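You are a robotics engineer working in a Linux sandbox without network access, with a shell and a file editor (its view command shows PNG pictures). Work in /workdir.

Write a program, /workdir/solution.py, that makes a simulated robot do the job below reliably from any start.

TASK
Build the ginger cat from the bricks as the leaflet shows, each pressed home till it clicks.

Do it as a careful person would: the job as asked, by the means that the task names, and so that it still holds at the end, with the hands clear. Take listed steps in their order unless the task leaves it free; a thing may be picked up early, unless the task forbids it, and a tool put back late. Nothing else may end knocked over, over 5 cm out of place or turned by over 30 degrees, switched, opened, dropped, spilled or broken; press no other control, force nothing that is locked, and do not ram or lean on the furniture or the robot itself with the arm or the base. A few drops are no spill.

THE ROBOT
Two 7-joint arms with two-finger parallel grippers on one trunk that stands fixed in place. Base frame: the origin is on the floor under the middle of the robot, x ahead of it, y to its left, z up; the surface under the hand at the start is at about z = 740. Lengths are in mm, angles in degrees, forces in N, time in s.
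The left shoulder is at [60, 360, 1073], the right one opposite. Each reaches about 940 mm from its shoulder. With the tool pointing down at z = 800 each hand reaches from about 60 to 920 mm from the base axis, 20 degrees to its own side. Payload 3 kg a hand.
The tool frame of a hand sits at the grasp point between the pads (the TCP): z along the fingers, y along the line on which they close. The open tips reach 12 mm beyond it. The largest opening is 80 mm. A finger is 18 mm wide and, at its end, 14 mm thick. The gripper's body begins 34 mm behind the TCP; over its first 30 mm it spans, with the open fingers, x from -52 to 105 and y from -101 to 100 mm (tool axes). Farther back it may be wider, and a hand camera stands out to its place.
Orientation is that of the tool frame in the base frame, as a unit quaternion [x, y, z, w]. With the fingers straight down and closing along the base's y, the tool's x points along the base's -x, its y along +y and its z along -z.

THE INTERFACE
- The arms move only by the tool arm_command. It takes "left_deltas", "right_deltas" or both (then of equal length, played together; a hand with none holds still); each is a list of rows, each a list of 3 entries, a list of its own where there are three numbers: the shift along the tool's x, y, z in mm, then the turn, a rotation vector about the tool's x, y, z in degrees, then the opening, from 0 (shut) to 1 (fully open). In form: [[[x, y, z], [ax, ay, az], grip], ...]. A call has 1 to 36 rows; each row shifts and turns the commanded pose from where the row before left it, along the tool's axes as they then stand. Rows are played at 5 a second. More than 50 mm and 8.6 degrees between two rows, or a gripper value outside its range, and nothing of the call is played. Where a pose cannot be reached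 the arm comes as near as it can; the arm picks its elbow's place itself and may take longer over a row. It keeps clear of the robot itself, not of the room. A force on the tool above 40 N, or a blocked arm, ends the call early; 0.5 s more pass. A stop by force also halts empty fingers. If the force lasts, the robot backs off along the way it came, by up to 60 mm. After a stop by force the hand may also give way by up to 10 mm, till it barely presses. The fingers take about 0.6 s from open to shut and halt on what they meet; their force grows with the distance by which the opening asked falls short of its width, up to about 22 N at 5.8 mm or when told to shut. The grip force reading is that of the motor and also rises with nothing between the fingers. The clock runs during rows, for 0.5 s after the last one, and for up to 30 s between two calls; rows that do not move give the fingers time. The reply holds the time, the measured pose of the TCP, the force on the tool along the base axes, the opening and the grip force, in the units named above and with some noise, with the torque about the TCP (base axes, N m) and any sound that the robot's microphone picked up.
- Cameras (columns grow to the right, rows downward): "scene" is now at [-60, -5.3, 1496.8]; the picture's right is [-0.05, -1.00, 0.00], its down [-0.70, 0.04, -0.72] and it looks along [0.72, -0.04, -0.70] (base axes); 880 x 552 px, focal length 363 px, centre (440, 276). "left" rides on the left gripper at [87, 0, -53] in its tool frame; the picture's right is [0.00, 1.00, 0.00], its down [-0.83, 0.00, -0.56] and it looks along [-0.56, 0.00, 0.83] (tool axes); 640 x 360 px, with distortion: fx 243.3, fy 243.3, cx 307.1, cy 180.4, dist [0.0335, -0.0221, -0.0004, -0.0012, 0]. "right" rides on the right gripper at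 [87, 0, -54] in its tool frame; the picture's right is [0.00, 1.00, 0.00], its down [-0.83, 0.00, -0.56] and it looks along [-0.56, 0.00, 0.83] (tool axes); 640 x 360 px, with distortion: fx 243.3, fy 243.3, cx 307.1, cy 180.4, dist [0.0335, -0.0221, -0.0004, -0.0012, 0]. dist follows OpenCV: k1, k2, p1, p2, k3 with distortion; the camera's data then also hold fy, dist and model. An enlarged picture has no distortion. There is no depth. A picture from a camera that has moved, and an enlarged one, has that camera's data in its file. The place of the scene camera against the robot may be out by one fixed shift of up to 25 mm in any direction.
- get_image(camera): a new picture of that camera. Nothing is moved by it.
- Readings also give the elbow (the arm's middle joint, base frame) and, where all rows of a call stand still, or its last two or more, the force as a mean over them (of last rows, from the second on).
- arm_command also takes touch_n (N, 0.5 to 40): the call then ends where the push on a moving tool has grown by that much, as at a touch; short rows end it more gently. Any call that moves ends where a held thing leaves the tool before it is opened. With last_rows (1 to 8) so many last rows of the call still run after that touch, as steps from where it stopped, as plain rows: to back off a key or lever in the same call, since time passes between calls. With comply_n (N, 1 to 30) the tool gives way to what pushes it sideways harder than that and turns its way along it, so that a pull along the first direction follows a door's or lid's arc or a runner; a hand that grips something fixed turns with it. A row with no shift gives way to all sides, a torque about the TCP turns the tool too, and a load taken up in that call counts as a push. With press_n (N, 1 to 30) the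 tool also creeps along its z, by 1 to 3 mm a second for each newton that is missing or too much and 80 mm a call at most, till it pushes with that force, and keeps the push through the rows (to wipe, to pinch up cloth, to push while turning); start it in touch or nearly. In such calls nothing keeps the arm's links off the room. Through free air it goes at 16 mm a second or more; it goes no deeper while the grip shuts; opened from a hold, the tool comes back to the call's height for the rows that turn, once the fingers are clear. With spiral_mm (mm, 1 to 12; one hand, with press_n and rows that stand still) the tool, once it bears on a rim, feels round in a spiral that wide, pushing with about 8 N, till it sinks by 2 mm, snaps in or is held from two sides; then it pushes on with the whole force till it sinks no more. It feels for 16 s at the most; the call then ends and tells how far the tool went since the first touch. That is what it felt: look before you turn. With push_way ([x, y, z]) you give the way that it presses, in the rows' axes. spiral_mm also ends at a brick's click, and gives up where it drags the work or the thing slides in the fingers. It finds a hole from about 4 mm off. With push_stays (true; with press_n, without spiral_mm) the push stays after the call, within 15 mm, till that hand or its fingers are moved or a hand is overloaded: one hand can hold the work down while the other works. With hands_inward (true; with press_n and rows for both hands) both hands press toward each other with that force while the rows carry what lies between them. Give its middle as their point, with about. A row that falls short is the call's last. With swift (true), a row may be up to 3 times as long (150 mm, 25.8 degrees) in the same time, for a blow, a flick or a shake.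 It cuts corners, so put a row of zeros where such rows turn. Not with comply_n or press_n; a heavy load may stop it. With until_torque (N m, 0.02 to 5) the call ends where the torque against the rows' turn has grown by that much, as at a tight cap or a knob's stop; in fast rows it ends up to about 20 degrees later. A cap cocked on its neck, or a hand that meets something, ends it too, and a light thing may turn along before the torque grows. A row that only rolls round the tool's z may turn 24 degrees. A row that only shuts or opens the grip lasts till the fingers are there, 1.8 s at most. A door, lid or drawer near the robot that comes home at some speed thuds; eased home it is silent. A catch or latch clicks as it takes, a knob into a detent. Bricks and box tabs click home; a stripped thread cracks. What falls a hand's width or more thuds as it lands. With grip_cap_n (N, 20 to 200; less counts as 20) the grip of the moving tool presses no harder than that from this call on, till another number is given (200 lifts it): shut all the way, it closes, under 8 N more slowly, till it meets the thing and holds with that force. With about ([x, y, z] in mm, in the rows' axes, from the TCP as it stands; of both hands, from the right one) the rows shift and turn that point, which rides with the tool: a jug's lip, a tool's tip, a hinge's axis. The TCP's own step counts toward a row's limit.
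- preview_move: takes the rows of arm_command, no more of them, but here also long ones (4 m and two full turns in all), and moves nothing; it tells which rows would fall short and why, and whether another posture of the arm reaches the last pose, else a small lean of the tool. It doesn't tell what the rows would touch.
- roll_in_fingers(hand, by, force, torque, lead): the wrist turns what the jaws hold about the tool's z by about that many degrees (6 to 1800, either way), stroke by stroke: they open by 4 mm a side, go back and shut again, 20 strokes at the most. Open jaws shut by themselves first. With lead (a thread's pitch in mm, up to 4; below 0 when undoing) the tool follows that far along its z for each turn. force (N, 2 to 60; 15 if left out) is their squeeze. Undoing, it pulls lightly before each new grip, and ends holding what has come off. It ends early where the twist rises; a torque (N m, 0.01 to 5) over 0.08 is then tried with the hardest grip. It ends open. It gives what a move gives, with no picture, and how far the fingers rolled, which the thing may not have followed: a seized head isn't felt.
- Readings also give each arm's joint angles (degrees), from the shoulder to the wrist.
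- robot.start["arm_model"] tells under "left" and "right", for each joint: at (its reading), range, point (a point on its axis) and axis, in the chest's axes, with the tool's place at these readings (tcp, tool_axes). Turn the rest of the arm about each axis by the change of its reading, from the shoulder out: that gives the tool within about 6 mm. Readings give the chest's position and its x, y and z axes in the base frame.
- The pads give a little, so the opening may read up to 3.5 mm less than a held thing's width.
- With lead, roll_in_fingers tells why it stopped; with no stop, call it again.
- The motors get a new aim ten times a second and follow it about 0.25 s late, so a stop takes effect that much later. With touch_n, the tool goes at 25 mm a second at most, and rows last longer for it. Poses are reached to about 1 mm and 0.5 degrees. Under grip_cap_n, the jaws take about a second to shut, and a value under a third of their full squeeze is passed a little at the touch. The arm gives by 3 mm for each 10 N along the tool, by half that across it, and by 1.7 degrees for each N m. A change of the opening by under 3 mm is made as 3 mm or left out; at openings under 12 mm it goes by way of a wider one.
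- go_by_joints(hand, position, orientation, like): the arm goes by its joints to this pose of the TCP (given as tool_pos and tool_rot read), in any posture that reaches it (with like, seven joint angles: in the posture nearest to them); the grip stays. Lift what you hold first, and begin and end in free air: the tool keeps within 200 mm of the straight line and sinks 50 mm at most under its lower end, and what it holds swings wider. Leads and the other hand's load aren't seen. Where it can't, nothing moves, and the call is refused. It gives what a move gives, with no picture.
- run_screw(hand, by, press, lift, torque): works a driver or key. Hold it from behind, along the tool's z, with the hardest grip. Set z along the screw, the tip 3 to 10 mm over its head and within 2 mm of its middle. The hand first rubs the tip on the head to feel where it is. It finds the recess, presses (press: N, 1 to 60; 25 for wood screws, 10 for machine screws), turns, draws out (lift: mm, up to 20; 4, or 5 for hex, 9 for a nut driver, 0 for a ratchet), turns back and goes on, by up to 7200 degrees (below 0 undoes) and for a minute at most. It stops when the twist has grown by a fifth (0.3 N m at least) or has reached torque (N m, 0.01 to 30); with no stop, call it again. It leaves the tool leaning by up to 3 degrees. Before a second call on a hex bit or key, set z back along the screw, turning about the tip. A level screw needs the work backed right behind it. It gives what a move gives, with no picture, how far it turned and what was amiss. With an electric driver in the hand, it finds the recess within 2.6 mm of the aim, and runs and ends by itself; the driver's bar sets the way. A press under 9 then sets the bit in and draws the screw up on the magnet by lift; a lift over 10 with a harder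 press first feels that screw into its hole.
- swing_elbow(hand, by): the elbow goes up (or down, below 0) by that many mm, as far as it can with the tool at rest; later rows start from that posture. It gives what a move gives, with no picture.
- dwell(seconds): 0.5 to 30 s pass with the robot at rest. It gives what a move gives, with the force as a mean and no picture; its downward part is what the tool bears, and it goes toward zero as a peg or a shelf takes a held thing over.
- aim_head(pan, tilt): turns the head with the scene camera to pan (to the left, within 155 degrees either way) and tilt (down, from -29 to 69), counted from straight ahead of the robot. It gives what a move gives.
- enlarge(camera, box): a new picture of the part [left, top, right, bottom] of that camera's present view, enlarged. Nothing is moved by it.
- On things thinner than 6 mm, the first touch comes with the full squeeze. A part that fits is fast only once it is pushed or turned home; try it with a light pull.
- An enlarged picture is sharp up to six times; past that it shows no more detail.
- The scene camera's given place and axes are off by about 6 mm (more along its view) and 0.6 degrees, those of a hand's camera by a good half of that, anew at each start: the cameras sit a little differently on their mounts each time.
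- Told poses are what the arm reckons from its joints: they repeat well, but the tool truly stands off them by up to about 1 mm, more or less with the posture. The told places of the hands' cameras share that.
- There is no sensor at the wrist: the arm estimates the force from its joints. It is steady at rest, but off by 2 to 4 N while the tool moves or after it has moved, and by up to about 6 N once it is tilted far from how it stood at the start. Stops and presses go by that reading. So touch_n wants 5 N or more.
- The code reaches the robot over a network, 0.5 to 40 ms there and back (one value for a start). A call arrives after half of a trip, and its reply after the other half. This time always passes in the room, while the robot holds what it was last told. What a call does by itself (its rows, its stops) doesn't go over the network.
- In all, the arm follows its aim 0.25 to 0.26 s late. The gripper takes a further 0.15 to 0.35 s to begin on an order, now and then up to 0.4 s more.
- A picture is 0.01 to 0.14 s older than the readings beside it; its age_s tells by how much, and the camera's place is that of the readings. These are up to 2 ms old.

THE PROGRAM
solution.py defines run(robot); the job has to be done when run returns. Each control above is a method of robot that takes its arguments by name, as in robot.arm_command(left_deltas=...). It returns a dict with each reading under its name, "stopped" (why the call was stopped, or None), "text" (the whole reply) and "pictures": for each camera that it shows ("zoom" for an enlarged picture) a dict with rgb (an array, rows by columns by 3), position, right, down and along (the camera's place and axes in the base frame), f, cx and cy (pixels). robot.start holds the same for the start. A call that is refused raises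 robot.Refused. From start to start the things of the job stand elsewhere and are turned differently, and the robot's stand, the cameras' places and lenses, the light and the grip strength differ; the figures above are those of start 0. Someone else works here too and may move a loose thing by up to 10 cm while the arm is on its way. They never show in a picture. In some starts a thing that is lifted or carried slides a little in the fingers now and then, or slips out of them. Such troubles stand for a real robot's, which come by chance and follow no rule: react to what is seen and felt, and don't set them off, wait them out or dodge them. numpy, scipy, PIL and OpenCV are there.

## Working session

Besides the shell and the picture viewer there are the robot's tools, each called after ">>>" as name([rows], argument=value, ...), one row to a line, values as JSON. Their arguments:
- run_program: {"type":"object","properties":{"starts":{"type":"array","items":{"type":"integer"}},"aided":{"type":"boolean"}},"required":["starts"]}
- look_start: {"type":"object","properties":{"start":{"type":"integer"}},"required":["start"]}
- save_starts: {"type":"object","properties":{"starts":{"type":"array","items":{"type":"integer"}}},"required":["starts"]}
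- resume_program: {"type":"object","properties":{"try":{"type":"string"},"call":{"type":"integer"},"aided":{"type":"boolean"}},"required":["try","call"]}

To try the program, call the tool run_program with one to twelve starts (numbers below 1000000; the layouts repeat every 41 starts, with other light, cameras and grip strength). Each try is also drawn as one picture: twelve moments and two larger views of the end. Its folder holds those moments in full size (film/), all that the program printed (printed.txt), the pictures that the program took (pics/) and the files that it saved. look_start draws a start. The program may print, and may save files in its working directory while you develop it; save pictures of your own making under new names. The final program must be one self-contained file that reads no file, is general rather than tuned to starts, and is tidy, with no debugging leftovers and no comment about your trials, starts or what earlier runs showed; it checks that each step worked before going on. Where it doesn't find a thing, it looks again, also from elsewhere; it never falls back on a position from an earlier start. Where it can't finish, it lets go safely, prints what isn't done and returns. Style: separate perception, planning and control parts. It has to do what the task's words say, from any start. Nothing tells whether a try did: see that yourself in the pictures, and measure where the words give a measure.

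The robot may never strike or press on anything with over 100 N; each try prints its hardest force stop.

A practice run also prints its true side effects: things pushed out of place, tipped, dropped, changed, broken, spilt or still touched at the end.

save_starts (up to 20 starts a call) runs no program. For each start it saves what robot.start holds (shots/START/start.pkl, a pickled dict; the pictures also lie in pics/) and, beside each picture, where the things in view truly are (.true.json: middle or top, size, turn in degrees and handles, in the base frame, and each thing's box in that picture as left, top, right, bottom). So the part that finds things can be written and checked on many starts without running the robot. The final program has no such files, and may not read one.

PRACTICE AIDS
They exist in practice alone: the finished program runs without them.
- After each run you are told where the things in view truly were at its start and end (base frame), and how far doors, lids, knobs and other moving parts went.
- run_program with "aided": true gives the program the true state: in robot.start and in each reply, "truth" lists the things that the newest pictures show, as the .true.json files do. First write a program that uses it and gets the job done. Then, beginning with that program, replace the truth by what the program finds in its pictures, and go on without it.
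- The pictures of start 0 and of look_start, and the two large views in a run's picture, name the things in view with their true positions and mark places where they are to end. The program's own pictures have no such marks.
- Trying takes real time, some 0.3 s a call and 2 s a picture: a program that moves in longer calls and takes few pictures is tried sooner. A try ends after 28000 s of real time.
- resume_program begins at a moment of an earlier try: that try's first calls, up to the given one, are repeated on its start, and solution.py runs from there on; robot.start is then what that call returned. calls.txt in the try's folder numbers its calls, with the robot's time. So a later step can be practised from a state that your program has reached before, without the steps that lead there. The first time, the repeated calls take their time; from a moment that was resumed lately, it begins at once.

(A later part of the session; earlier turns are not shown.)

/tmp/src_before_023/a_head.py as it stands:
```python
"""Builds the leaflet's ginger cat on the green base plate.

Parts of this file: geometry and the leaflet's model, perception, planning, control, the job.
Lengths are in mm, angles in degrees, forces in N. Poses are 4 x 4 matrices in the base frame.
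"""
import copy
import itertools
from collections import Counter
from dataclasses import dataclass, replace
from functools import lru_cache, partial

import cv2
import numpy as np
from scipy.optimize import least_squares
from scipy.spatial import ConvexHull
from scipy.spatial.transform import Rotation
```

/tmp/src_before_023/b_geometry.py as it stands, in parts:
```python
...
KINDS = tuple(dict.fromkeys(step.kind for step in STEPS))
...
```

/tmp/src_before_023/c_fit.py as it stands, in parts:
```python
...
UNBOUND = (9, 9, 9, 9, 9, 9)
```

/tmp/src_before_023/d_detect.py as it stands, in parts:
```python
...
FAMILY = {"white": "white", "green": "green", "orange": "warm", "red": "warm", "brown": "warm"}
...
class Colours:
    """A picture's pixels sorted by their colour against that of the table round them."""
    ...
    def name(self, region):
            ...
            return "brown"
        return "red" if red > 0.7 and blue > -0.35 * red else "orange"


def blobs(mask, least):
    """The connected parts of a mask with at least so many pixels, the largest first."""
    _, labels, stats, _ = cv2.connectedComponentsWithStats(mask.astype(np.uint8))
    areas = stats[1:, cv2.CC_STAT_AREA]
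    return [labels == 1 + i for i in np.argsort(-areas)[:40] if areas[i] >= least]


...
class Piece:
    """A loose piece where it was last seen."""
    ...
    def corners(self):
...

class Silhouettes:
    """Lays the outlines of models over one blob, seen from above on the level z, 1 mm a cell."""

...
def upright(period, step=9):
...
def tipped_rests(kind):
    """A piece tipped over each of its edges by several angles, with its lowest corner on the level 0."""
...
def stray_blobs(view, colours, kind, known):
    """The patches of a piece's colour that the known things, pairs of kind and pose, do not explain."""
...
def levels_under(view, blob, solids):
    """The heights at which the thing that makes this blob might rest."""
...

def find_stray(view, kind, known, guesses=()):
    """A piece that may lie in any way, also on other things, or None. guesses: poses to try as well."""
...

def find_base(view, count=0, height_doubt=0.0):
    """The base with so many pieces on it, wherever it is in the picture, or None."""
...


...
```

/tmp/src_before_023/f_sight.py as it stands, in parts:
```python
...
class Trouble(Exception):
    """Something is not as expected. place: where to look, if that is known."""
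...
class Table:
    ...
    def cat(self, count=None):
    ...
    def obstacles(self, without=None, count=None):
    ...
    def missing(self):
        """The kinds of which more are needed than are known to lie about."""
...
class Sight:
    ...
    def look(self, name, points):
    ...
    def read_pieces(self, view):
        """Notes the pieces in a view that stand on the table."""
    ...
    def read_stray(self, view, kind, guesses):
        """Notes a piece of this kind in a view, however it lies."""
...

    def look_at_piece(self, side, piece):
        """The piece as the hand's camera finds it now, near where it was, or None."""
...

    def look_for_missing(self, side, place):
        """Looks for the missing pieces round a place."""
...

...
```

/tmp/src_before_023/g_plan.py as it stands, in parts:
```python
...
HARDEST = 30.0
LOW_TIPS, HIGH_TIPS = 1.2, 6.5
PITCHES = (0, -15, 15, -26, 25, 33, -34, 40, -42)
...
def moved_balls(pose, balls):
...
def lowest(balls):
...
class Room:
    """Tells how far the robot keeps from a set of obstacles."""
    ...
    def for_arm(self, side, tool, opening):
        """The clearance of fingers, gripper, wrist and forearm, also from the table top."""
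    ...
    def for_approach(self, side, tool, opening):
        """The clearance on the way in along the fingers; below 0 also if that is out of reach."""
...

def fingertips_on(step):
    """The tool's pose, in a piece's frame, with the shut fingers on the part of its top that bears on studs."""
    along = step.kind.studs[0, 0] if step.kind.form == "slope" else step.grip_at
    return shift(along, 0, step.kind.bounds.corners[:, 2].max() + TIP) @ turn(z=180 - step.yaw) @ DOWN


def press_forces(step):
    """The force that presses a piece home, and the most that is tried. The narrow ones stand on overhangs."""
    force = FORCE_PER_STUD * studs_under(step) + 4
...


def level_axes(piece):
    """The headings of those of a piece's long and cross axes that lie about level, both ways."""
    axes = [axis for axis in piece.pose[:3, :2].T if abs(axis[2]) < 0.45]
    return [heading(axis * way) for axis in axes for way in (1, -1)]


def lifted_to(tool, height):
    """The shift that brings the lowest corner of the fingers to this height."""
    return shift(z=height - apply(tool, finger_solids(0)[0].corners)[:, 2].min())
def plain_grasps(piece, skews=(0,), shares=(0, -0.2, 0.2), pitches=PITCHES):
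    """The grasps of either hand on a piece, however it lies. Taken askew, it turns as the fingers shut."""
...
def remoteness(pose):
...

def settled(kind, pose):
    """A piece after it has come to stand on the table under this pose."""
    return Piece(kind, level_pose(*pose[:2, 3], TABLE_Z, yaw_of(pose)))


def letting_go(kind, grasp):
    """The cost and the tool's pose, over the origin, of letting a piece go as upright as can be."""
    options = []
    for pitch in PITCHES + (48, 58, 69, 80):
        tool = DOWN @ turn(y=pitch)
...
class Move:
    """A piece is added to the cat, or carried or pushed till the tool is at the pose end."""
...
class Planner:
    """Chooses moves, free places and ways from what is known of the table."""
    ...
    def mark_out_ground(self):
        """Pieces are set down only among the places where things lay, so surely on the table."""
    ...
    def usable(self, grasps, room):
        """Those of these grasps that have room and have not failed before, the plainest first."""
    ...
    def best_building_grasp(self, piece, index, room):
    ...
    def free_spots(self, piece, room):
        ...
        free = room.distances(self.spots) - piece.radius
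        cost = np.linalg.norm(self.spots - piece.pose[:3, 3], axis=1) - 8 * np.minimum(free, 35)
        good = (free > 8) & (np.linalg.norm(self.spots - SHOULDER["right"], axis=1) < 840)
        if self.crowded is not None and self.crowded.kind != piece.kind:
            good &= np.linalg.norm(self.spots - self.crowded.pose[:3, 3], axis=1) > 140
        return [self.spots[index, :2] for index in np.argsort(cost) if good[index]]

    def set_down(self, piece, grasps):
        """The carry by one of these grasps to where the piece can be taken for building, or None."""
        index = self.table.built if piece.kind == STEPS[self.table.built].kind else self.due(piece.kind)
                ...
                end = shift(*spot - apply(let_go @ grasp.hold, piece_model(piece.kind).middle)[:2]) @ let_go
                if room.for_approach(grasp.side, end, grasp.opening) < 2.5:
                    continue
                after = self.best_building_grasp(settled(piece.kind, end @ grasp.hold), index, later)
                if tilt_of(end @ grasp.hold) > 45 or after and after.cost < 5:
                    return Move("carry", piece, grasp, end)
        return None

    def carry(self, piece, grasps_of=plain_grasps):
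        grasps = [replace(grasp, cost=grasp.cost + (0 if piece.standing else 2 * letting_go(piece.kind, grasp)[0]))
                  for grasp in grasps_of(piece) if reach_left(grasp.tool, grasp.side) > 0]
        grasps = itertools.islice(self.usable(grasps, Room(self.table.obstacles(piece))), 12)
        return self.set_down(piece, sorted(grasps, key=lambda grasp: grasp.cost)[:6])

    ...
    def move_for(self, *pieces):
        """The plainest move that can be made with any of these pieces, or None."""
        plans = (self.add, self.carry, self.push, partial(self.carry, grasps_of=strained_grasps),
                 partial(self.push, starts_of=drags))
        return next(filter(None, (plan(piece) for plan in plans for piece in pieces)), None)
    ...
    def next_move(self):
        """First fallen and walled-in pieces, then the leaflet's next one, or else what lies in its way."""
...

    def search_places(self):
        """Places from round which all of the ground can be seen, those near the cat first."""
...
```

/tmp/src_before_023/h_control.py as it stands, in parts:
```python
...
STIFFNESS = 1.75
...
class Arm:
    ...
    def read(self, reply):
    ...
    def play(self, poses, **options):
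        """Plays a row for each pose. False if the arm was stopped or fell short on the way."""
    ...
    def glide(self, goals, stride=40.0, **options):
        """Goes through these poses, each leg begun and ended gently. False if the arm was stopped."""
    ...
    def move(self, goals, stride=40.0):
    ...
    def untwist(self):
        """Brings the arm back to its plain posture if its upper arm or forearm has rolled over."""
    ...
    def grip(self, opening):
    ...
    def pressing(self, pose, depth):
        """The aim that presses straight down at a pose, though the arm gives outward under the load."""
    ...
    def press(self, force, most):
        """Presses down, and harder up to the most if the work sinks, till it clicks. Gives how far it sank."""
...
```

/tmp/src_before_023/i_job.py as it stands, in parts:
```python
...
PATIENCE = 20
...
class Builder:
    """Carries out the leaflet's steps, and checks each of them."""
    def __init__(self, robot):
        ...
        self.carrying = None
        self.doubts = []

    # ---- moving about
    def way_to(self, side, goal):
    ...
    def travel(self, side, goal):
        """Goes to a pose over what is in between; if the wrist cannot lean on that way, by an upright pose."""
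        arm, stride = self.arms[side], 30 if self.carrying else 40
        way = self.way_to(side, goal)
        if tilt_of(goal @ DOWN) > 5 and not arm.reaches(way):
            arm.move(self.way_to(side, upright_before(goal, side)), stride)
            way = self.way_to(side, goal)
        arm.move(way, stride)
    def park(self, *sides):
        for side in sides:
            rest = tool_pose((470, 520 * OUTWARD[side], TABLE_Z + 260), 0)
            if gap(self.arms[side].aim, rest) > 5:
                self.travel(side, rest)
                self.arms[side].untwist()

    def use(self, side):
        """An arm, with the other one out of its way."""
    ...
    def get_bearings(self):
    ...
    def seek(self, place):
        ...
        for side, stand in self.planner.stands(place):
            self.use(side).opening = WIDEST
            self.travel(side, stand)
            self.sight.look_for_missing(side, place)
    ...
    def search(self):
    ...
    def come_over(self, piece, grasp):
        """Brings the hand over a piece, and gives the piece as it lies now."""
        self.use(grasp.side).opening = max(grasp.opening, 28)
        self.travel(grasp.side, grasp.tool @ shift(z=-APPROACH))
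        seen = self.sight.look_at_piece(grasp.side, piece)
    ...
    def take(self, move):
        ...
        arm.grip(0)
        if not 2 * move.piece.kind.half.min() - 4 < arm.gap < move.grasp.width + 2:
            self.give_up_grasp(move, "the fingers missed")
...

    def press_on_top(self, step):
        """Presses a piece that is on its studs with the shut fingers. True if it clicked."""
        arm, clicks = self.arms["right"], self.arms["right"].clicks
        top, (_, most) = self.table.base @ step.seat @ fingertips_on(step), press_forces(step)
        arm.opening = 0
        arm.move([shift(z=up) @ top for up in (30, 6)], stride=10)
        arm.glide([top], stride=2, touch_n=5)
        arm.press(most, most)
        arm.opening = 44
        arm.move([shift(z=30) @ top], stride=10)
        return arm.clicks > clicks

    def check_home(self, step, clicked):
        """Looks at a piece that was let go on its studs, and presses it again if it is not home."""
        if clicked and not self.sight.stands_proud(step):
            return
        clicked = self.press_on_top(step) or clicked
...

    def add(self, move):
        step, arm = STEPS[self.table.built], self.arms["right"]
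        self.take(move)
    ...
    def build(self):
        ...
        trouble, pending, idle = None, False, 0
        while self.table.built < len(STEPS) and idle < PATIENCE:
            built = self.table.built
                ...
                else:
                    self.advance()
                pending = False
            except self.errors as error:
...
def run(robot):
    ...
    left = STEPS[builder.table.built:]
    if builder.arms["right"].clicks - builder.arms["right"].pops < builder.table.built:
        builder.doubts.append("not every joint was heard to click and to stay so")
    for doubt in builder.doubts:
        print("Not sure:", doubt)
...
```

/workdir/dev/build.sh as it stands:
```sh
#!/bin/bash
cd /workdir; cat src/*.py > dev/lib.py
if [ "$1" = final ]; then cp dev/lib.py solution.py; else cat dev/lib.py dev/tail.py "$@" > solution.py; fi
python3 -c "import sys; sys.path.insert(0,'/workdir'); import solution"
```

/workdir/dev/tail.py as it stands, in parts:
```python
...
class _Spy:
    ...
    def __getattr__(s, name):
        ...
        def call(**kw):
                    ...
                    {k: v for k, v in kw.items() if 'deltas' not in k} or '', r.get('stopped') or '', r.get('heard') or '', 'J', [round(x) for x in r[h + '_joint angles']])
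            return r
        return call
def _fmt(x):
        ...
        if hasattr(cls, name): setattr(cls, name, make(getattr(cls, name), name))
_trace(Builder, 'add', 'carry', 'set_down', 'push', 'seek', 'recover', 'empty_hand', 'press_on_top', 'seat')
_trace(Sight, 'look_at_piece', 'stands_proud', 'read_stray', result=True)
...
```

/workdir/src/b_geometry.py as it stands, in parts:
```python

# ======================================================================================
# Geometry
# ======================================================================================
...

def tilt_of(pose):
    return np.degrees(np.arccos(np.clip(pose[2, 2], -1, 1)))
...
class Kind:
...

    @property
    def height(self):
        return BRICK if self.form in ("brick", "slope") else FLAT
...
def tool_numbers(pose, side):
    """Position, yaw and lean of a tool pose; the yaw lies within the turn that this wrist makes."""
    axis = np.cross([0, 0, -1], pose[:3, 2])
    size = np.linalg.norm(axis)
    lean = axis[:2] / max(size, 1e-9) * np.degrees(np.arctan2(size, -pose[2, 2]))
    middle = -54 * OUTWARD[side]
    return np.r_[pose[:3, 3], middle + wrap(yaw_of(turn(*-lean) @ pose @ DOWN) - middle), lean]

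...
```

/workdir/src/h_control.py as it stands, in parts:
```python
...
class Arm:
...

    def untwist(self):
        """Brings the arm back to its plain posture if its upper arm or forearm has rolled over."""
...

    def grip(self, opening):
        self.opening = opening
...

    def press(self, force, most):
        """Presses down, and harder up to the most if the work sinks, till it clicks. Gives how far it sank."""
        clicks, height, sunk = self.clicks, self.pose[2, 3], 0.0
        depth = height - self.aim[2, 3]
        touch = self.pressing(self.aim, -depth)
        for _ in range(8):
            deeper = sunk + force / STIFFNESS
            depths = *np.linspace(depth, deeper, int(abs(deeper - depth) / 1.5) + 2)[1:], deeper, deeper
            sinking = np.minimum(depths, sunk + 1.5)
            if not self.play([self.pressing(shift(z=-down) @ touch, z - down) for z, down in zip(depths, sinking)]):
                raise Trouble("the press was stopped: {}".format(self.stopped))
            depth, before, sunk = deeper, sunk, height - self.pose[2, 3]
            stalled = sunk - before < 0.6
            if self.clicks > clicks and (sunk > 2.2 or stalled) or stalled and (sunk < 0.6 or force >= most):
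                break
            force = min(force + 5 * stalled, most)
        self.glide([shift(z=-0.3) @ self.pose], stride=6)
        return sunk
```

```bash
cd /workdir; python3 - <<'E'
def sub(path, old, new, count=1):
    s=open(path).read(); assert old in s, (path, old[:60]); open(path,'w').write(s.replace(old,new,count))
def between(path, first, last, new):
    s=open(path).read(); a=s.index(first); b=s.index(last,a) if last else len(s); open(path,'w').write(s[:a]+new+s[b:])

# ---------------- geometry: resting faces
sub('src/b_geometry.py','''    @property
    def studs(self):''','''    def face_under(self, pose):
        """The normal of the face on which the piece comes to rest if it is let go at this pose."""
        normals, depths = self.body.planes[:, :3], -self.body.heights(0.62 * self.height * UP)
        return normals[np.argmax(-normals @ pose[2, :3] / depths)]

    @property
    def studs(self):''')

# ---------------- detection
sub('src/d_detect.py','''class Silhouettes:''','''def settled(kind, pose):
    """A piece after it has come to rest on the table under this pose."""
    model, normal = piece_model(kind), pose[:3, :3] @ kind.face_under(pose)
    rest = turn(*swing(normal, -UP)) @ pose
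    slide = apply(pose, model.middle) - apply(rest, model.middle)
    return Piece(kind, shift(*slide[:2], TABLE_Z - apply(rest, model.corners)[:, 2].min()) @ rest)


class Silhouettes:''')
sub('src/b_geometry.py','''def tilt_of(pose):''','''def swing(first, second):
    """The rotation vector that turns one direction into another."""
    axis = np.cross(first, second)
    size = np.linalg.norm(axis)
    return axis / max(size, 1e-9) * np.degrees(np.arctan2(size, np.dot(first, second)))


def tilt_of(pose):''')
sub('src/b_geometry.py','''    axis = np.cross([0, 0, -1], pose[:3, 2])
    size = np.linalg.norm(axis)
    lean = axis[:2] / max(size, 1e-9) * np.degrees(np.arctan2(size, -pose[2, 2]))
    middle = -54 * OUTWARD[side]
''','''    lean, middle = swing(-UP, pose[:3, 2])[:2], -54 * OUTWARD[side]
''')
sub('src/d_detect.py','''        return "red" if red > 0.7 and blue > -0.35 * red else "orange"
''','''        return "red" if red > 0.7 and blue > -0.35 * red else "orange"

    def match(self, region, colour):
        """Whether a region may be of this colour; white in deep shade looks like the table."""
        name = self.name(region)
        if colour == "white" and name is None:
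            return (self.masks["white"] & region).sum() > 0.15 * region.sum()
        return name == colour
''')
between('src/d_detect.py','def find_stray(','def find_base(','''def stray_guesses(view, kind, patches, unknown, solids):
    """Poses in which a piece would cover one of these patches."""
    guesses = []
    for blob in patches[:2]:
        ranked = []
        for level in levels_under(view, blob, solids):
            silhouettes = Silhouettes(view, blob, unknown, level, 30)
            for rest in tipped_rests(kind):
                ranked += silhouettes.ranked(piece_model(kind), [spin @ rest for spin in upright(360, 12)], 3)
        guesses += [pose for _, pose in sorted(ranked, key=lambda found: -found[0])[:60]]
    return guesses


def fit_freely(view, kind, pose):
    """The fit of a piece near this pose; flat on the table, if that explains the picture as well."""
    fitter = EdgeFitter(view, piece_model(kind), pose).search((2.4, 2.4, 2.4, 0, 0, 0))
    fitter.refine(UNBOUND, (2.5, 2, 1.5, 1.2)).pick_edges()
    free = fitter.refine(UNBOUND).result()
    rest = settled(kind, free.pose).pose
    change, upward = to_vector(inverse(free.pose) @ rest), np.abs(rest[2, :3]) > 0.99
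    if free.support > 0.55 and upward.any() and np.linalg.norm(change[:3]) < 12 and np.linalg.norm(change[3:]) < 15:
        fitter = EdgeFitter(view, piece_model(kind), rest).search(np.r_[5 * ~upward, 3 * upward])
        flat = fitter.refine(9 * np.r_[~upward, upward]).result()
        if flat.support > free.support - 0.05:
            return flat
    return free


def borne(kind, pose, solids):
    """Whether a piece at this pose rests on the table or on these bodies, and not inside them."""
    model = piece_model(kind)
    over_table = apply(pose, model.corners)[:, 2].min() - TABLE_Z
    over_others = min(solid.distance(apply(pose, model.points)).min() for solid in solids)
    inside = any(solid.distance(apply(pose, model.middle)) < 0 for solid in solids)
    return over_table > -3 and over_others > -3 - STUD_HEIGHT and min(over_table, over_others) < 4 and not inside


def find_stray(view, kind, known, guesses=()):
    """A piece that may lie in any way, also on other things, or None. guesses: poses to try as well."""
    colours = Colours(view)
    solids = [other.bounds.moved(pose) for other, pose in known]
    patches = stray_blobs(view, colours, kind, known)
    covered = view.mask([solid.corners for solid in view.blockers], 2)
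    view = view.behind(solid for solid, (other, _) in zip(solids, known) if other != BASE or kind.colour == BASE.colour)
    unknown = view.mask([solid.corners for solid in view.blockers], 2)
    best, best_merit = None, 0.0
    for pose in [*guesses, *stray_guesses(view, kind, patches, unknown, solids)]:
        fit = fit_freely(view, kind, pose)
        region = view.mask([apply(fit.pose, kind.body.corners)])
        if fit.support < 0.64 or fit.shown < 0.5 or not colours.match(region & ~covered, kind.colour):
            continue
        merit = fit.support + 0.5 * max([(region & blob).sum() / blob.sum() for blob in patches], default=0)
        merit -= 0.5 * (region & ~colours.masks[FAMILY[kind.colour]] & ~unknown).sum() / region.sum()
        if merit > best_merit and borne(kind, fit.pose, solids):
            best, best_merit = Piece(kind, fit.pose, fit.support), merit
    return best


def true_side_up(view, piece):
    """The pose of a piece with no studs: only the rim of its underside shows that it lies on its top."""
    flipped = piece.pose @ shift(z=piece.kind.height) @ turn(x=180)
    return flipped if EdgeFitter(view, piece_model(piece.kind), flipped).result().support > 0.6 else piece.pose


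''')

# ---------------- sight
between('src/f_sight.py','    def look_at_piece(','    def look_for_missing(','''    def read_again(self, view, piece):
        self.table.pieces.remove(piece)
        for seen in self.read_pieces(view) if piece.standing else ():
            if seen.kind == piece.kind and gap(seen.pose, piece.pose) < 20:
                if seen.support > 0.68:
                    return seen
                self.table.pieces.remove(seen)
        return self.read_stray(view, piece.kind, [piece.pose]) if piece.kind in self.table.missing() else None

    def look_at_piece(self, side, piece):
        """The piece as the hand's camera finds it now, near where it was, or None."""
        view = self.look(side, piece.corners.mean(axis=0) + square(piece.radius + 35))
        seen = self.read_again(view, piece)
        if seen and seen.standing and seen.kind.form == "tile":
            seen.pose = true_side_up(view, seen)
        return seen

''')

# ---------------- planning
between('src/g_plan.py','def fingertips_on(','def press_forces(','''def fingertips_on(step):
    """The tool's pose, in a piece's frame, with the shut fingers on the part of its top that bears on studs."""
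    kind = step.kind
    along, up = (6.5, kind.height) if kind.form == "slope" else (step.grip_at, kind.bounds.corners[:, 2].max())
    return shift(along, 0, up + TIP) @ turn(z=180 - step.yaw) @ DOWN


''')
between('src/g_plan.py','def level_axes(','def lifted_to(','''def level_axes(piece):
    """The headings of those of a piece's axes that lie about level, both ways; at least of one."""
    slopes = np.abs(piece.pose[2, :3])
    axes = piece.pose[:3, :3].T[slopes <= max(0.45, slopes.min())]
    return [heading(axis * way) for axis in axes for way in (1, -1)]


''')
between('src/g_plan.py','def settled(','# ======================================================================================\n# Planning: what','''def turns_needed(kind, pose):
    """How many quarter turns it takes to stand a piece up that is let go at this pose."""
    _, across, up = kind.face_under(pose)
    too_long = abs(across) > 0.9 and 2 * kind.half[0] + 12 > WIDEST
    return 0 if up < -0.9 else 2 if up > 0.5 or too_long else 1


def letting_go(kind, grasp):
    """The cost and the tool's pose, over the origin, of letting a piece go gently and as upright as can be."""
    options = []
    for pitch in PITCHES + (48, 58, 69, 80):
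        tool = DOWN @ turn(y=pitch)
        pose = tool @ grasp.hold
        piece_height = -apply(pose, piece_model(kind).corners)[:, 2].min()
        hand_height = max(4 - lowest(moved_balls(tool, HAND_BALLS)), lifted_to(tool, 0.9)[2, 3])
        fall = max(hand_height - piece_height, 0)
        turns = np.mean([turns_needed(kind, turn(y=error * (6 + fall / 2)) @ pose) for error in (-1, 0, 1)])
        rocking = np.linalg.norm(swing(-pose[2, :3], kind.face_under(pose)))
        options.append((TURN_COST * turns + 1.5 * fall + 0.4 * rocking, shift(z=TABLE_Z + piece_height + fall + 0.3) @ tool))
    return min(options, key=lambda option: option[0])


def righting_grasps(piece):
    """Grasps well within reach, from which a fallen piece can be let go nearer to upright."""
    bound = TURN_COST * turns_needed(piece.kind, piece.pose)
    return [grasp for grasp in plain_grasps(piece, shares=(-0.2, 0.2), pitches=(-26, 25, 33))
            if reach_left(grasp.tool, grasp.side) > 15 and letting_go(piece.kind, grasp)[0] < bound]


''')
sub('src/g_plan.py','LOW_TIPS, HIGH_TIPS','TURN_COST = 40.0\nLOW_TIPS, HIGH_TIPS')
sub('src/g_plan.py','''        cost = np.linalg.norm(self.spots - piece.pose[:3, 3], axis=1) - 8 * np.minimum(free, 35)
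''','''        cost = np.linalg.norm(self.spots - piece.pose[:3, 3], axis=1) - 8 * np.minimum(free, 35)
        if not piece.standing:
            cost += 4 * np.maximum(self.ground.distance(self.spots), -60)
''')
sub('src/g_plan.py','''    def set_down(self, piece, grasps):
        """The carry by one of these grasps to where the piece can be taken for building, or None."""''','''    def lies_well(self, piece, index, room):
        """Whether a piece can be taken from where it lies: for building, or to be turned further."""
        if not piece.standing:
            return any(self.usable(righting_grasps(piece), room))
        grasp = self.best_building_grasp(piece, index, room)
        return grasp is not None and grasp.cost < 5

    def set_down(self, piece, grasps):
        """The carry by one of these grasps to where the piece lies well, or None."""''')
sub('src/g_plan.py','''                if room.for_approach(grasp.side, end, grasp.opening) < 2.5:
                    continue
                after = self.best_building_grasp(settled(piece.kind, end @ grasp.hold), index, later)
                if tilt_of(end @ grasp.hold) > 45 or after and after.cost < 5:
                    return Move("carry", piece, grasp, end)
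''','''                if (room.for_approach(grasp.side, end, grasp.opening) > 2.5
                        and self.lies_well(settled(piece.kind, end @ grasp.hold), index, later)):
                    return Move("carry", piece, grasp, end)
''')
sub('src/g_plan.py','''    def search_places(self):''','''    def press(self, step):
        """A hand and the pose in which its shut fingers bear on a piece of the cat, or None."""
        table = self.table
        top = table.base @ step.seat @ fingertips_on(step)
        level = step.kind.bounds.moved(table.base @ step.seat).corners[:, 2].max()
        higher = [solid for solid in table.obstacles() if solid.corners[:, 2].max() > level + 1.5]
        room = Room(higher + table.cat(0))
        poses = ((side, top @ turn(z=yaw)) for side in ("right", "left") for yaw in (0, 180))
        return next((pose for pose in poses if room.for_approach(*pose, 0) > 0.1), None)

    def search_places(self):''')

# ---------------- control
between('src/h_control.py','    def untwist(','    def grip(','''    def straighten(self):
        """Brings the arm back to its plain posture, if it has rolled over or its elbow has swung aside."""
        if max(abs(self.joints[2]), abs(self.joints[4])) > 90:
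            quaternion = Rotation.from_matrix(self.aim[:3, :3]).as_quat()
            self.read(self.robot.go_by_joints(hand=self.side, position=self.aim[:3, 3].tolist(),
                                              orientation=quaternion.tolist(), like=self.plain_joints))
            self.aim = self.pose
        elif abs(np.sin(np.radians(self.joints[1:3])).prod()) > 0.35:
            self.read(self.robot.swing_elbow(hand=self.side, by=300))
            self.aim = self.pose

''')
between('src/h_control.py','    def press(',None,'''    def press(self, force, most):
        """Presses down, and harder up to the most if the work sinks, till it clicks. Gives how far it sank.

        What can bear it gets a firmer push after the click, so that it sits deep.
        """
        clicks, height, sunk = self.clicks, self.pose[2, 3], 0.0
        depth = height - self.aim[2, 3]
        touch = self.pressing(self.aim, -depth)
        home, sturdy = False, most > force + 5
        for _ in range(9):
            deeper = sunk + force / STIFFNESS
            depths = *np.linspace(depth, deeper, int(abs(deeper - depth) / 1.5) + 2)[1:], deeper, deeper
            sinking = np.minimum(depths, sunk + 1.5)
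            if not self.play([self.pressing(shift(z=-down) @ touch, z - down) for z, down in zip(depths, sinking)]):
                raise Trouble("the press was stopped: {}".format(self.stopped))
            depth, before, sunk = deeper, sunk, height - self.pose[2, 3]
            stalled, bedded = sunk - before < 0.6, home
            home = self.clicks > clicks and (sunk > 2.2 or stalled)
            if (bedded or not sturdy) if home else stalled and (sunk < 0.6 or force >= most):
                break
            force = min(force + 5 * (stalled or home), most)
        self.glide([shift(z=-0.3) @ self.pose], stride=6)
        return sunk
''')

# ---------------- job
sub('src/i_job.py','''        self.doubts = []
''','''        self.mended = 0
        self.doubts = []
''')
sub('src/i_job.py','''            rest = tool_pose((470, 520 * OUTWARD[side], TABLE_Z + 260), 0)
            if gap(self.arms[side].aim, rest) > 5:
                self.travel(side, rest)
                self.arms[side].untwist()
''','''            rest = tool_pose((570, 520 * OUTWARD[side], TABLE_Z + 240), 0)
            if gap(self.arms[side].aim, rest) > 5:
                self.travel(side, rest)
''')
sub('src/i_job.py','''        arm, stride = self.arms[side], 30 if self.carrying else 40
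        way = self.way_to(side, goal)
''','''        arm, stride = self.arms[side], 30 if self.carrying else 40
        if not self.carrying and Room(self.table.obstacles()).for_arm(side, arm.aim, WIDEST) > 10:
            arm.straighten()
        way = self.way_to(side, goal)
''') if False else None
sub('src/i_job.py','''        if not 2 * move.piece.kind.half.min() - 4 < arm.gap < move.grasp.width + 2:''','''        if not min(2 * move.piece.kind.half.min(), move.grasp.width) - 6 < arm.gap < move.grasp.width + 2:''')
between('src/i_job.py','    def press_on_top(','    def check_home(','''    def press_on_top(self, step):
        """Presses a piece that is on its studs with the shut fingers, if they reach it. True if it clicked."""
        pose = self.planner.press(step)
        if pose is None:
            return False
        arm, top, (_, most) = self.use(pose[0]), pose[1], press_forces(step)
        arm.opening, clicks = 0, arm.clicks
        self.travel(arm.side, shift(z=40) @ top)
        arm.move([shift(z=6) @ top], stride=10)
        arm.glide([top], stride=2, touch_n=5)
        arm.press(most, most)
        arm.move([shift(z=40) @ top], stride=10)
        arm.grip(44)
        return arm.clicks > clicks

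''')
sub('src/i_job.py','''    def add(self, move):
        step, arm''','''    def pops(self):
        return sum(arm.pops for arm in self.arms.values())

    def mend(self):
        """After a joint has popped open: presses on the wide pieces, the nearest first, till it clicks again."""
        built = STEPS[:self.table.built]
        wide = sorted((step for step in built if step.kind.columns > 1), key=lambda step: gap(step.seat, built[-1].seat))
        if not any(self.press_on_top(step) for step in wide):
            self.doubts.append("a joint was heard to open, and not to close again")
        self.mended = self.pops()

    def add(self, move):
        step, arm''')
sub('src/i_job.py','''        while self.table.built < len(STEPS) and idle < PATIENCE:''','''        while (self.table.built < len(STEPS) or self.pops() > self.mended) and idle < PATIENCE:''')
sub('src/i_job.py','''                else:
                    self.advance()''','''                elif self.pops() > self.mended:
                    self.mend()
                else:
                    self.advance()''')
sub('src/i_job.py','''    if builder.arms["right"].clicks - builder.arms["right"].pops < builder.table.built:
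        builder.doubts.append("not every joint was heard to click and to stay so")
''','')
E
grep -n "untwist" src/*.py; grep -h "swing\|go_by" runs/*/calls.txt | head -5; grep -n "swing_elbow" dev/x*.py | head
```

```text
469 879.2 s go_by_joints
401 753.5 s go_by_joints
174 335.9 s go_by_joints
205 385.3 s go_by_joints
```

```bash
cd /workdir; python3 - <<'E'
def sub(path, old, new, count=1):
    s=open(path).read(); assert old in s, (path, old[:60]); open(path,'w').write(s.replace(old,new,count))
def between(path, first, last, new):
    s=open(path).read(); a=s.index(first); b=s.index(last,a) if last else len(s); open(path,'w').write(s[:a]+new+s[b:])
between('src/h_control.py','    def straighten(','    def grip(','''    def raise_elbow(self):
        """Swings the elbow back up if it has wandered aside, where it could meet the room."""
        if abs(np.sin(np.radians(self.joints[1:3])).prod()) > 0.35:
            with suppress(self.robot.Refused):
                self.read(self.robot.swing_elbow(hand=self.side, by=300))
                self.aim = self.pose

    def untwist(self):
        """Brings the arm back to its plain posture if its upper arm or forearm has rolled over."""
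        if max(abs(self.joints[2]), abs(self.joints[4])) > 90:
            quaternion = Rotation.from_matrix(self.aim[:3, :3]).as_quat()
            with suppress(self.robot.Refused):
                self.read(self.robot.go_by_joints(hand=self.side, position=self.aim[:3, 3].tolist(),
                                                  orientation=quaternion.tolist(), like=self.plain_joints))
                self.aim = self.pose

''')
sub('src/a_head.py','from collections import Counter\n','from collections import Counter\nfrom contextlib import suppress\n')
sub('src/i_job.py','''                self.travel(side, rest)
''','''                self.travel(side, rest)
                self.arms[side].untwist()
''')
sub('src/i_job.py','''        self.use(grasp.side).opening = max(grasp.opening, 28)
''','''        arm = self.use(grasp.side)
        arm.raise_elbow()
        arm.opening = max(grasp.opening, 28)
''')
sub('src/i_job.py','''            self.use(side).opening = WIDEST
''','''            arm = self.use(side)
            arm.raise_elbow()
            arm.opening = WIDEST
''')
sub('src/i_job.py','''            if gap(self.arms[side].aim, rest) > 5:
''','''            if gap(self.arms[side].aim, rest) > 5:
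                self.arms[side].raise_elbow()
''')
sub('dev/tail.py',"            return r\n        return call","            elif name in ('swing_elbow', 'go_by_joints'):\n                h = kw['hand']; log('   ', name, h, 't%.0f' % r['clock'], r[h + '_tool_pos'], 'elbow', r[h + '_elbow'], r.get('stopped') or '', 'J', [round(x) for x in r[h + '_joint angles']])\n            return r\n        return call")
sub('dev/tail.py',"'press_on_top', 'seat')","'press_on_top', 'seat', 'mend')")
E
dev/build.sh; cat > dev/t21.py <<'E'
import sys,time; sys.path.insert(0,'/workdir/dev')
from viz import *
V=views('021_start5')
for n,ki,guess in [(56,0,0),(59,0,1),(71,0,0),(75,0,1),(88,0,0),(91,1,0),(94,0,1),(106,0,0),(109,0,1),(118,0,0),(121,0,1),(126,0,1)]:
    r=V[n]; v=getview(r); k=KINDS[ki]
    ps=[Piece(KINDS[i],p) for i,p in r['pieces']]
    g=[p.pose for p in ps if not p.standing and p.kind==k][:1] if guess else []
    known=[(kk,r['base']@s) for kk,s in cat_parts(r['built'])]+[(p.kind,p.pose) for p in ps if p.standing]
    t=time.time(); p=find_stray(v,k,known,g)
    print(n,k,p and (apply(p.pose,piece_model(k).middle),p.pose[2,:3],round(p.support,2)),'%.1fs'%(time.time()-t))
E
OMP_NUM_THREADS=1 python3 dev/t21.py
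```

```text
56 white 2x2 brick (array([ 581.79, -249.2 ,  751.7 ]), array([-0., -0., -1.]), 0.89) 0.8s
59 white 2x2 brick (array([ 581.89, -249.08,  751.7 ]), array([-0.,  0., -1.]), 0.87) 1.2s
71 white 2x2 brick (array([ 663.88, -258.03,  751.7 ]), array([ 0.,  0., -1.]), 0.9) 0.7s
75 white 2x2 brick (array([ 663.23, -257.56,  751.7 ]), array([-0., -0., -1.]), 0.88) 0.7s
88 white 2x2 brick (array([ 750.75, -222.07,  751.7 ]), array([-0., -0., -1.]), 0.9) 0.8s
91 orange 2x2 brick None 1.0s
94 white 2x2 brick (array([ 750.43, -222.37,  751.7 ]), array([ 0.,  0., -1.]), 0.93) 0.7s
106 white 2x2 brick (array([ 707.18, -232.94,  755.75]), array([-1., -0.,  0.]), 0.77) 0.7s
109 white 2x2 brick (array([ 706.75, -233.05,  755.75]), array([-1.,  0.,  0.]), 0.83) 1.6s
118 white 2x2 brick (array([ 707.02, -232.9 ,  755.75]), array([-1., -0., -0.]), 0.82) 0.7s
121 white 2x2 brick (array([ 706.26, -233.14,  755.75]), array([-1.,  0.,  0.]), 0.8) 1.7s
126 white 2x2 brick (array([ 706.54, -232.99,  755.75]), array([-1.,  0., -0.]), 0.8) 1.3s
```

```bash
cd /workdir; cat dev/sim.py; cat > dev/t22.py <<'E'
import sys,time; sys.path.insert(0,'/workdir/dev')
from rnd import *
shapes={(k.form,k.columns):k for k in KINDS}
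r=np.random.default_rng(int(sys.argv[1]))
for k in shapes.values():
    for name,rot in (('down',turn(x=180)),('side',turn(x=90)),('end',turn(y=90)),('end2',turn(y=-90)),('slant',turn(y=142))):
        if name in('end2','slant') and k.form!='slope': continue
        t=random_table(int(r.integers(1000))); P=Planner(t); P.mark_out_ground()
        idx=[i for i,s in enumerate(STEPS) if s.kind==k][0]
        for s in STEPS[:idx]: t.pieces.remove([p for p in t.pieces if p.kind==s.kind][0])
        t.built=idx
        old=[p for p in t.pieces if p.kind==k][0]; t.pieces.remove(old)
        p=settled(k,old.pose@turn(z=r.uniform(0,360))@rot); t.pieces.append(p); out=[]
        for i in range(5):
            t0=time.time()
            try: m=P.next_move()
            except Trouble as e: out.append(str(e)); break
            dt=time.time()-t0
            if m.piece is not p: out.append('other %s %.0fs'%(m.action,dt)); 
            if m.action=='add': break
            t.pieces.remove(m.piece)
            if m.action=='carry':
                goal=m.end@m.grasp.hold; q=settled(m.piece.kind,goal)
                fall=apply(goal,piece_model(m.piece.kind).corners)[:,2].min()-740
                pit=lambda T: np.sign(T[2,0])*tilt_of(T@DOWN)
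                out.append('%s %.0f>%.0f tilt %.0f fall %.0f n%d %.1fs'%(m.grasp.side[0],pit(m.grasp.tool),pit(m.end),tilt_of(goal),fall,turns_needed(q.kind,q.pose),dt))
            else:
                q=Piece(m.piece.kind,m.end@inverse(m.grasp.tool)@m.piece.pose); out.append('push %.1fs'%dt)
            t.pieces.append(q)
            if m.piece is p: p=q
            if p.standing: break
        print(k.form,k.columns,name,old.pose[:2,3].round(),' | '.join(out),flush=True)
E
OMP_NUM_THREADS=1 python3 dev/t22.py 1
```

```text
from viz import *
import sys,time
L=pickle.load(open('../data/layouts.pkl','rb'))
def table_of(d):
    t=Table(); t.base=d['base']; t.leaflet=d['leaflet']; t.pieces=[Piece(KINDS[k],p) for k,p in d['pieces']]; return t
def simulate(t,verbose=True):
    P=Planner(t); P.mark_out_ground(); out=[]; total=0; worst=0
    for _ in range(60):
        if t.built==20: break
        t0=time.time()
        try: m=P.next_move()
        except Trouble as e: out.append('FAIL %s'%e); break
        dt=time.time()-t0; total+=dt; worst=max(worst,dt)
        t.pieces.remove(m.piece)
        pitch=round(np.degrees(np.arcsin(m.grasp.tool[2,0])))
        if m.action=='add': t.built+=1
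        else:
            new=settled(m.piece.kind,m.end@m.grasp.hold) if m.action=='carry' else Piece(m.piece.kind,shift(*(m.end-m.grasp.tool)[:3,3])@m.piece.pose)
            t.pieces.append(new)
            out.append('%d:%s%s(%s %s %d %.0fmm)'%(t.built,m.action,'' if m.piece.kind==STEPS[t.built].kind else '*',m.piece.kind,m.grasp.side[0],pitch,gap(new.pose,m.piece.pose)))
    return t.built,total,worst,out
if __name__=='__main__':
    for s in map(int,sys.argv[1:]) if sys.argv[1:] else sorted(L):
        b,total,worst,out=simulate(table_of(L[s])); print(s,b,'%.1fs %.1fs'%(total,worst),len(out),' '.join(out),flush=True)Traceback (most recent call last):
  File "/workdir/dev/t22.py", line 2, in <module>
    from rnd import *
  File "/workdir/dev/rnd.py", line 1, in <module>
    from sim import *
  File "/workdir/dev/sim.py", line 3, in <module>
    L=pickle.load(open('../data/layouts.pkl','rb'))
                  ~~~~^^^^^^^^^^^^^^^^^^^^^^^^^^^^
FileNotFoundError: [Errno 2] No such file or directory: '../data/layouts.pkl'
```

```bash
cd /workdir/dev; OMP_NUM_THREADS=1 timeout 500 python3 t22.py 1
```

```text
brick 2 down [ 712. -257.] r -26>48 tilt 106 fall 1 n1 0.5s | r -15>40 tilt 35 fall 0 n0 0.4s
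brick 2 side [ 871. -198.] r 15>15 tilt 90 fall 0 n1 0.3s | r -26>48 tilt 16 fall 0 n0 0.3s
brick 2 end [ 797. -278.] r -0>48 tilt 42 fall 1 n0 0.4s
brick 6 down [ 865. -464.] r -15>80 tilt 85 fall 0 n1 0.1s | r 25>69 tilt 46 fall 2 n0 0.3s
brick 6 side [ 842. -425.] r -15>69 tilt 90 fall 0 n1 0.2s | r -0>-42 tilt 48 fall 0 n0 0.3s
brick 6 end [ 836. -490.] r -42>40 tilt 8 fall 0 n0 0.3s
brick 3 down [631. 285.] l -26>58 tilt 96 fall 0 n1 0.6s | l -15>48 tilt 27 fall 0 n0 0.7s
brick 3 side [728. 194.] l -15>48 tilt 27 fall 0 n0 0.5s
brick 3 end [774. 230.] l -26>40 tilt 24 fall 0 n0 0.4s
plate 2 down [ 817. -330.] r -0>-0 tilt 180 fall 0 n2 0.3s | r -0>-0 tilt 180 fall 0 n2 0.3s | r -0>-0 tilt 180 fall 0 n2 0.3s | r -0>-0 tilt 180 fall 0 n2 0.3s | r -0>-0 tilt 180 fall 0 n2 0.2s
plate 2 side [ 631. -324.] r -15>40 tilt 35 fall 1 n0 0.5s
plate 2 end [ 856. -472.] r -15>-26 tilt 79 fall 0 n1 0.3s | r -0>-26 tilt 64 fall 0 n0 0.4s
tile 2 down [ 616. -429.] r -26>58 tilt 96 fall 7 n1 0.3s | r -15>40 tilt 35 fall 1 n0 0.3s
tile 2 side [ 894. -231.] r -15>-15 tilt 90 fall 0 n1 0.2s | r -15>40 tilt 35 fall 1 n0 0.4s
tile 2 end [ 775. -450.] r -15>40 tilt 35 fall 1 n0 0.6s
brick 4 down [901. 108.] l 40>-34 tilt 106 fall 0 n1 4.4s | l 15>-34 tilt 41 fall 0 n0 0.9s
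brick 4 side [864. 152.] l -15>-15 tilt 90 fall 0 n1 0.2s | r -0>48 tilt 42 fall 1 n0 0.6s
brick 4 end [786. 182.] l -26>48 tilt 16 fall 0 n0 0.7s
brick 1 down [616. 281.] l -26>48 tilt 106 fall 1 n1 0.8s | l -26>48 tilt 16 fall 0 n0 0.6s
brick 1 side [699.  46.] l -26>48 tilt 16 fall 0 n0 0.9s
brick 1 end [754.  83.] l -0>-0 tilt 90 fall 0 n1 1.6s | l -26>48 tilt 16 fall 1 n0 0.8s
plate 4 down [831. 308.] l -0>-0 tilt 180 fall 0 n2 0.4s | l -0>-0 tilt 180 fall 0 n2 0.5s | l -0>-0 tilt 180 fall 0 n2 0.4s | l -0>-0 tilt 180 fall 0 n2 0.3s | l -0>-0 tilt 180 fall 0 n2 0.5s
plate 4 side [887.  32.] l 40>40 tilt 90 fall 0 n1 0.4s | l -15>40 tilt 35 fall 1 n0 0.9s
plate 4 end [578.  63.] l -15>48 tilt 27 fall 0 n0 0.7s
slope 2 down [ 805. -398.] r -0>-0 tilt 142 fall 0 n2 0.2s | r -26>58 tilt 58 fall 5 n2 0.3s | r -26>48 tilt 16 fall 1 n0 0.4s
slope 2 side [ 909. -337.] r 25>25 tilt 90 fall 0 n1 1.2s | r -26>40 tilt 24 fall 0 n0 0.4s
slope 2 end [646. 247.] l 40>-34 tilt 68 fall 0 n2 0.4s | l -26>40 tilt 24 fall 0 n0 0.6s
slope 2 end2 [ 683. -286.] r -0>48 tilt 42 fall 1 n0 0.5s
slope 2 slant [762. 125.] l -0>-0 tilt 142 fall 0 n2 0.6s | l -26>48 tilt 68 fall 6 n2 0.4s | l -26>48 tilt 16 fall 1 n0 0.5s
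```

```bash
cd /workdir; python3 - <<'E'
def sub(path, old, new, count=1):
    s=open(path).read(); assert old in s, (path, old[:60]); open(path,'w').write(s.replace(old,new,count))
def between(path, first, last, new):
    s=open(path).read(); a=s.index(first); b=s.index(last,a) if last else len(s); open(path,'w').write(s[:a]+new+s[b:])
between('src/b_geometry.py','        normals, depths = self.body.planes','    @property\n    def studs','''        centre = np.array([-2.5 * (self.form == "slope"), 0, 0.6 * self.height])
        normals, depths, down = self.body.planes[:, :3], -self.body.heights(centre), -pose[2, :3]
        for _ in range(2):
            down = normals[np.argmax(normals @ down / depths)]
        return down

''')
between('src/g_plan.py','def letting_go(','# ======================================================================================\n# Planning: what','''@lru_cache(maxsize=4096)
def best_release(kind, hold):
    options = []
    for pitch in PITCHES + (48, 58, 69, 80):
        tool = DOWN @ turn(y=pitch)
        pose = tool @ np.reshape(hold, (4, 4))
        piece_height = -apply(pose, piece_model(kind).corners)[:, 2].min()
        fall = max(4 - lowest(moved_balls(tool, HAND_BALLS)), lifted_to(tool, 0.9)[2, 3], piece_height) - piece_height
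        turns = np.mean([turns_needed(kind, turn(y=error * (10 + fall / 2)) @ pose) for error in (-1, 0, 1)])
        rocking = np.linalg.norm(swing(-pose[2, :3], kind.face_under(pose)))
        height = TABLE_Z + piece_height + fall + 0.3
        options.append((TURN_COST * turns + 1.2 * fall + 0.4 * rocking, shift(z=height) @ tool))
    return min(options, key=lambda option: option[0])


def letting_go(kind, grasp):
    """The cost and the tool's pose, over the origin, of letting a piece go gently and as upright as can be."""
    return best_release(kind, tuple(grasp.hold.round(3).ravel()))


def righting_grasps(piece):
    """The grasps from which a fallen piece can be let go nearer to upright."""
    bound = TURN_COST * turns_needed(piece.kind, piece.pose) - 5
    for grasp in plain_grasps(piece, shares=(0, -0.2, 0.2, -0.33, 0.33)) if not piece.standing else ():
        cost = letting_go(piece.kind, grasp)[0] if reach_left(grasp.tool, grasp.side) > 6 else np.inf
        if cost < bound:
            yield replace(grasp, cost=grasp.cost + 4 * cost)


''')
between('src/g_plan.py','        grasps = [replace(grasp, cost=grasp.cost + (0 if','        return self.set_down(piece, sorted','''        grasps = [grasp for grasp in grasps_of(piece) if reach_left(grasp.tool, grasp.side) > 0]
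        grasps = itertools.islice(self.usable(grasps, Room(self.table.obstacles(piece))), 12)
''')
sub('src/g_plan.py','''        plans = (self.add, self.carry, self.push, partial(self.carry, grasps_of=strained_grasps),
                 partial(self.push, starts_of=drags))''','''        plans = (self.add, partial(self.carry, grasps_of=righting_grasps), self.carry, self.push,
                 partial(self.carry, grasps_of=strained_grasps), partial(self.push, starts_of=drags))''')
sub('src/g_plan.py','''            return any(self.usable(righting_grasps(piece), room))
''','''            easy = (grasp for grasp in righting_grasps(piece) if reach_left(grasp.tool, grasp.side) > 20)
            return any(self.usable(easy, room))
''')
E
dev/build.sh; cd dev; OMP_NUM_THREADS=1 timeout 500 python3 t22.py 1
```

```text
brick 2 down [ 712. -257.] r -26>58 tilt 96 fall 4 n1 1.1s | r -0>48 tilt 42 fall 1 n0 0.1s
brick 2 side [ 871. -198.] r 15>15 tilt 90 fall 0 n1 0.4s | r -26>48 tilt 16 fall 0 n0 0.1s
brick 2 end [ 797. -278.] r -0>48 tilt 42 fall 1 n0 0.5s
brick 6 down [ 865. -464.] r -15>80 tilt 85 fall 0 n1 0.4s | r 15>58 tilt 47 fall 0 n0 0.1s
brick 6 side [ 842. -425.] r -26>69 tilt 90 fall 0 n1 0.4s | r -0>58 tilt 32 fall 0 n0 0.1s
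brick 6 end [ 836. -490.] r -42>40 tilt 8 fall 0 n0 0.2s
brick 3 down [631. 285.] l -26>58 tilt 96 fall 0 n1 1.1s | l -26>48 tilt 16 fall 0 n0 0.1s
brick 3 side [728. 194.] l -15>48 tilt 27 fall 0 n0 0.5s
brick 3 end [774. 230.] l -34>48 tilt 8 fall 0 n0 0.6s
plate 2 down [ 817. -330.] r -26>58 tilt 96 fall 4 n1 0.9s | r -15>40 tilt 35 fall 0 n0 0.1s
plate 2 side [ 631. -324.] r -26>40 tilt 24 fall 0 n0 0.2s
plate 2 end [ 856. -472.] r -15>-26 tilt 79 fall 0 n1 0.4s | r -0>-26 tilt 64 fall 0 n0 0.1s
tile 2 down [ 616. -429.] r -26>58 tilt 96 fall 3 n1 0.7s | r -26>40 tilt 24 fall 0 n0 0.1s
tile 2 side [ 894. -231.] r -15>-15 tilt 90 fall 0 n1 0.3s | r 40>-26 tilt 24 fall 0 n0 0.1s
tile 2 end [ 775. -450.] r -26>40 tilt 24 fall 0 n0 0.6s
brick 4 down [901. 108.] l 40>-34 tilt 106 fall 0 n1 0.9s | l -0>48 tilt 42 fall 1 n0 0.1s
brick 4 side [864. 152.] l -15>-15 tilt 90 fall 0 n1 0.2s | l -15>48 tilt 27 fall 0 n0 0.1s
brick 4 end [786. 182.] l -26>48 tilt 16 fall 0 n0 0.4s
brick 1 down [616. 281.] l -26>58 tilt 96 fall 4 n1 1.2s | l -26>48 tilt 16 fall 0 n0 0.1s
brick 1 side [699.  46.] l -26>48 tilt 16 fall 0 n0 0.6s
brick 1 end [754.  83.] l -0>58 tilt 32 fall 7 n0 0.5s
plate 4 down [831. 308.] l -26>58 tilt 96 fall 4 n1 0.8s | l -0>-26 tilt 64 fall 0 n0 0.1s
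plate 4 side [887.  32.] l 40>40 tilt 90 fall 0 n1 0.6s | l -26>40 tilt 24 fall 0 n0 0.1s
plate 4 end [578.  63.] l -34>40 tilt 16 fall 0 n0 0.7s
slope 2 down [ 805. -398.] r -26>48 tilt 106 fall 0 n1 0.9s | r -26>48 tilt 16 fall 0 n0 0.1s
slope 2 side [ 909. -337.] r 25>25 tilt 90 fall 0 n1 0.6s | r -0>48 tilt 42 fall 0 n0 0.1s
slope 2 end [646. 247.] l -26>58 tilt 58 fall 0 n0 0.3s
slope 2 end2 [ 683. -286.] r -0>48 tilt 42 fall 1 n0 0.2s
slope 2 slant [762. 125.] l -0>-0 tilt 142 fall 0 n2 0.1s | l -15>69 tilt 58 fall 14 n0 0.0s
```

```bash
cd /workdir; cat > dev/x9.py <<'E'

def _tip(b, piece, rng):
    global letting_go
    keep, well = letting_go, Planner.lies_well
    pitch, up = rng.choice([69, 80, 80]), rng.uniform(52, 70)
    letting_go = lambda kind, grasp: (0, shift(z=TABLE_Z + up) @ DOWN @ turn(y=pitch))
    Planner.lies_well = lambda *a: True
    ground = b.planner.spots
    b.planner.spots = ground[b.planner.ground.distance(ground) < -75]
    try:
        of = partial(plain_grasps, pitches=(-26, -15) if piece.standing else (-34, -26, -15))
        move = b.planner.carry(piece, of)
        if move:
            move = b.planner.carry(b.come_over(move.piece, move.grasp), of)
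        if not move: return False
        log('TIP', _fmt(move)); b.take(move)
        arm = b.arms[move.grasp.side]
        b.travel(arm.side, shift(z=20) @ move.end); arm.glide([move.end]); b.back_out(arm, move.grasp.opening)
    finally:
        letting_go, Planner.lies_well, b.planner.spots = keep, well, ground
    b.seek((move.end @ move.grasp.hold)[:3, 3])
    return True
def _right(b):
    pending, trouble = bool(b.table.missing()), None
    for n in range(12):
        if not pending and not b.table.missing() and all(p.standing for p in b.table.pieces): return n
        try:
            b.recover(getattr(trouble, 'place', None)) if pending else b.advance()
            pending, trouble = bool(b.table.missing()), None
        except b.errors as e:
            trouble, pending = e, True
    return -1
def _run(robot):
    b = Builder(robot); b.get_bearings()
    rng = np.random.default_rng(int(abs(b.table.base[1, 3]) * 1000))
    for i in rng.permutation([8, 9, 18, 11, 17, 4, 7, 0, 14, 10])[:5]:
        kind = STEPS[i].kind
        try:
            for again in range(2):
                piece = min((p for p in b.table.pieces if p.kind == kind), key=lambda p: (p.standing, remoteness(p.pose)), default=None)
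                if piece is None or again and (tilt_of(piece.pose) > 120 or not piece.standing and rng.random() < 0.5): break
                if not _tip(b, piece, rng): break
        except b.errors as e:
            log('tip failed', e); b.recover(getattr(e, 'place', None))
        state = [round(tilt_of(p.pose)) for p in b.table.pieces if not p.standing], [str(k) for k in b.table.missing()]
        checkpoint(b, 'tipped %d' % i)
        n = _right(b); print(kind, state, n); log('RESULT', kind, state, n)
        if n < 0: break
    b.finish()
E
dev/build.sh dev/x9.py
```

```text
(no output)
```

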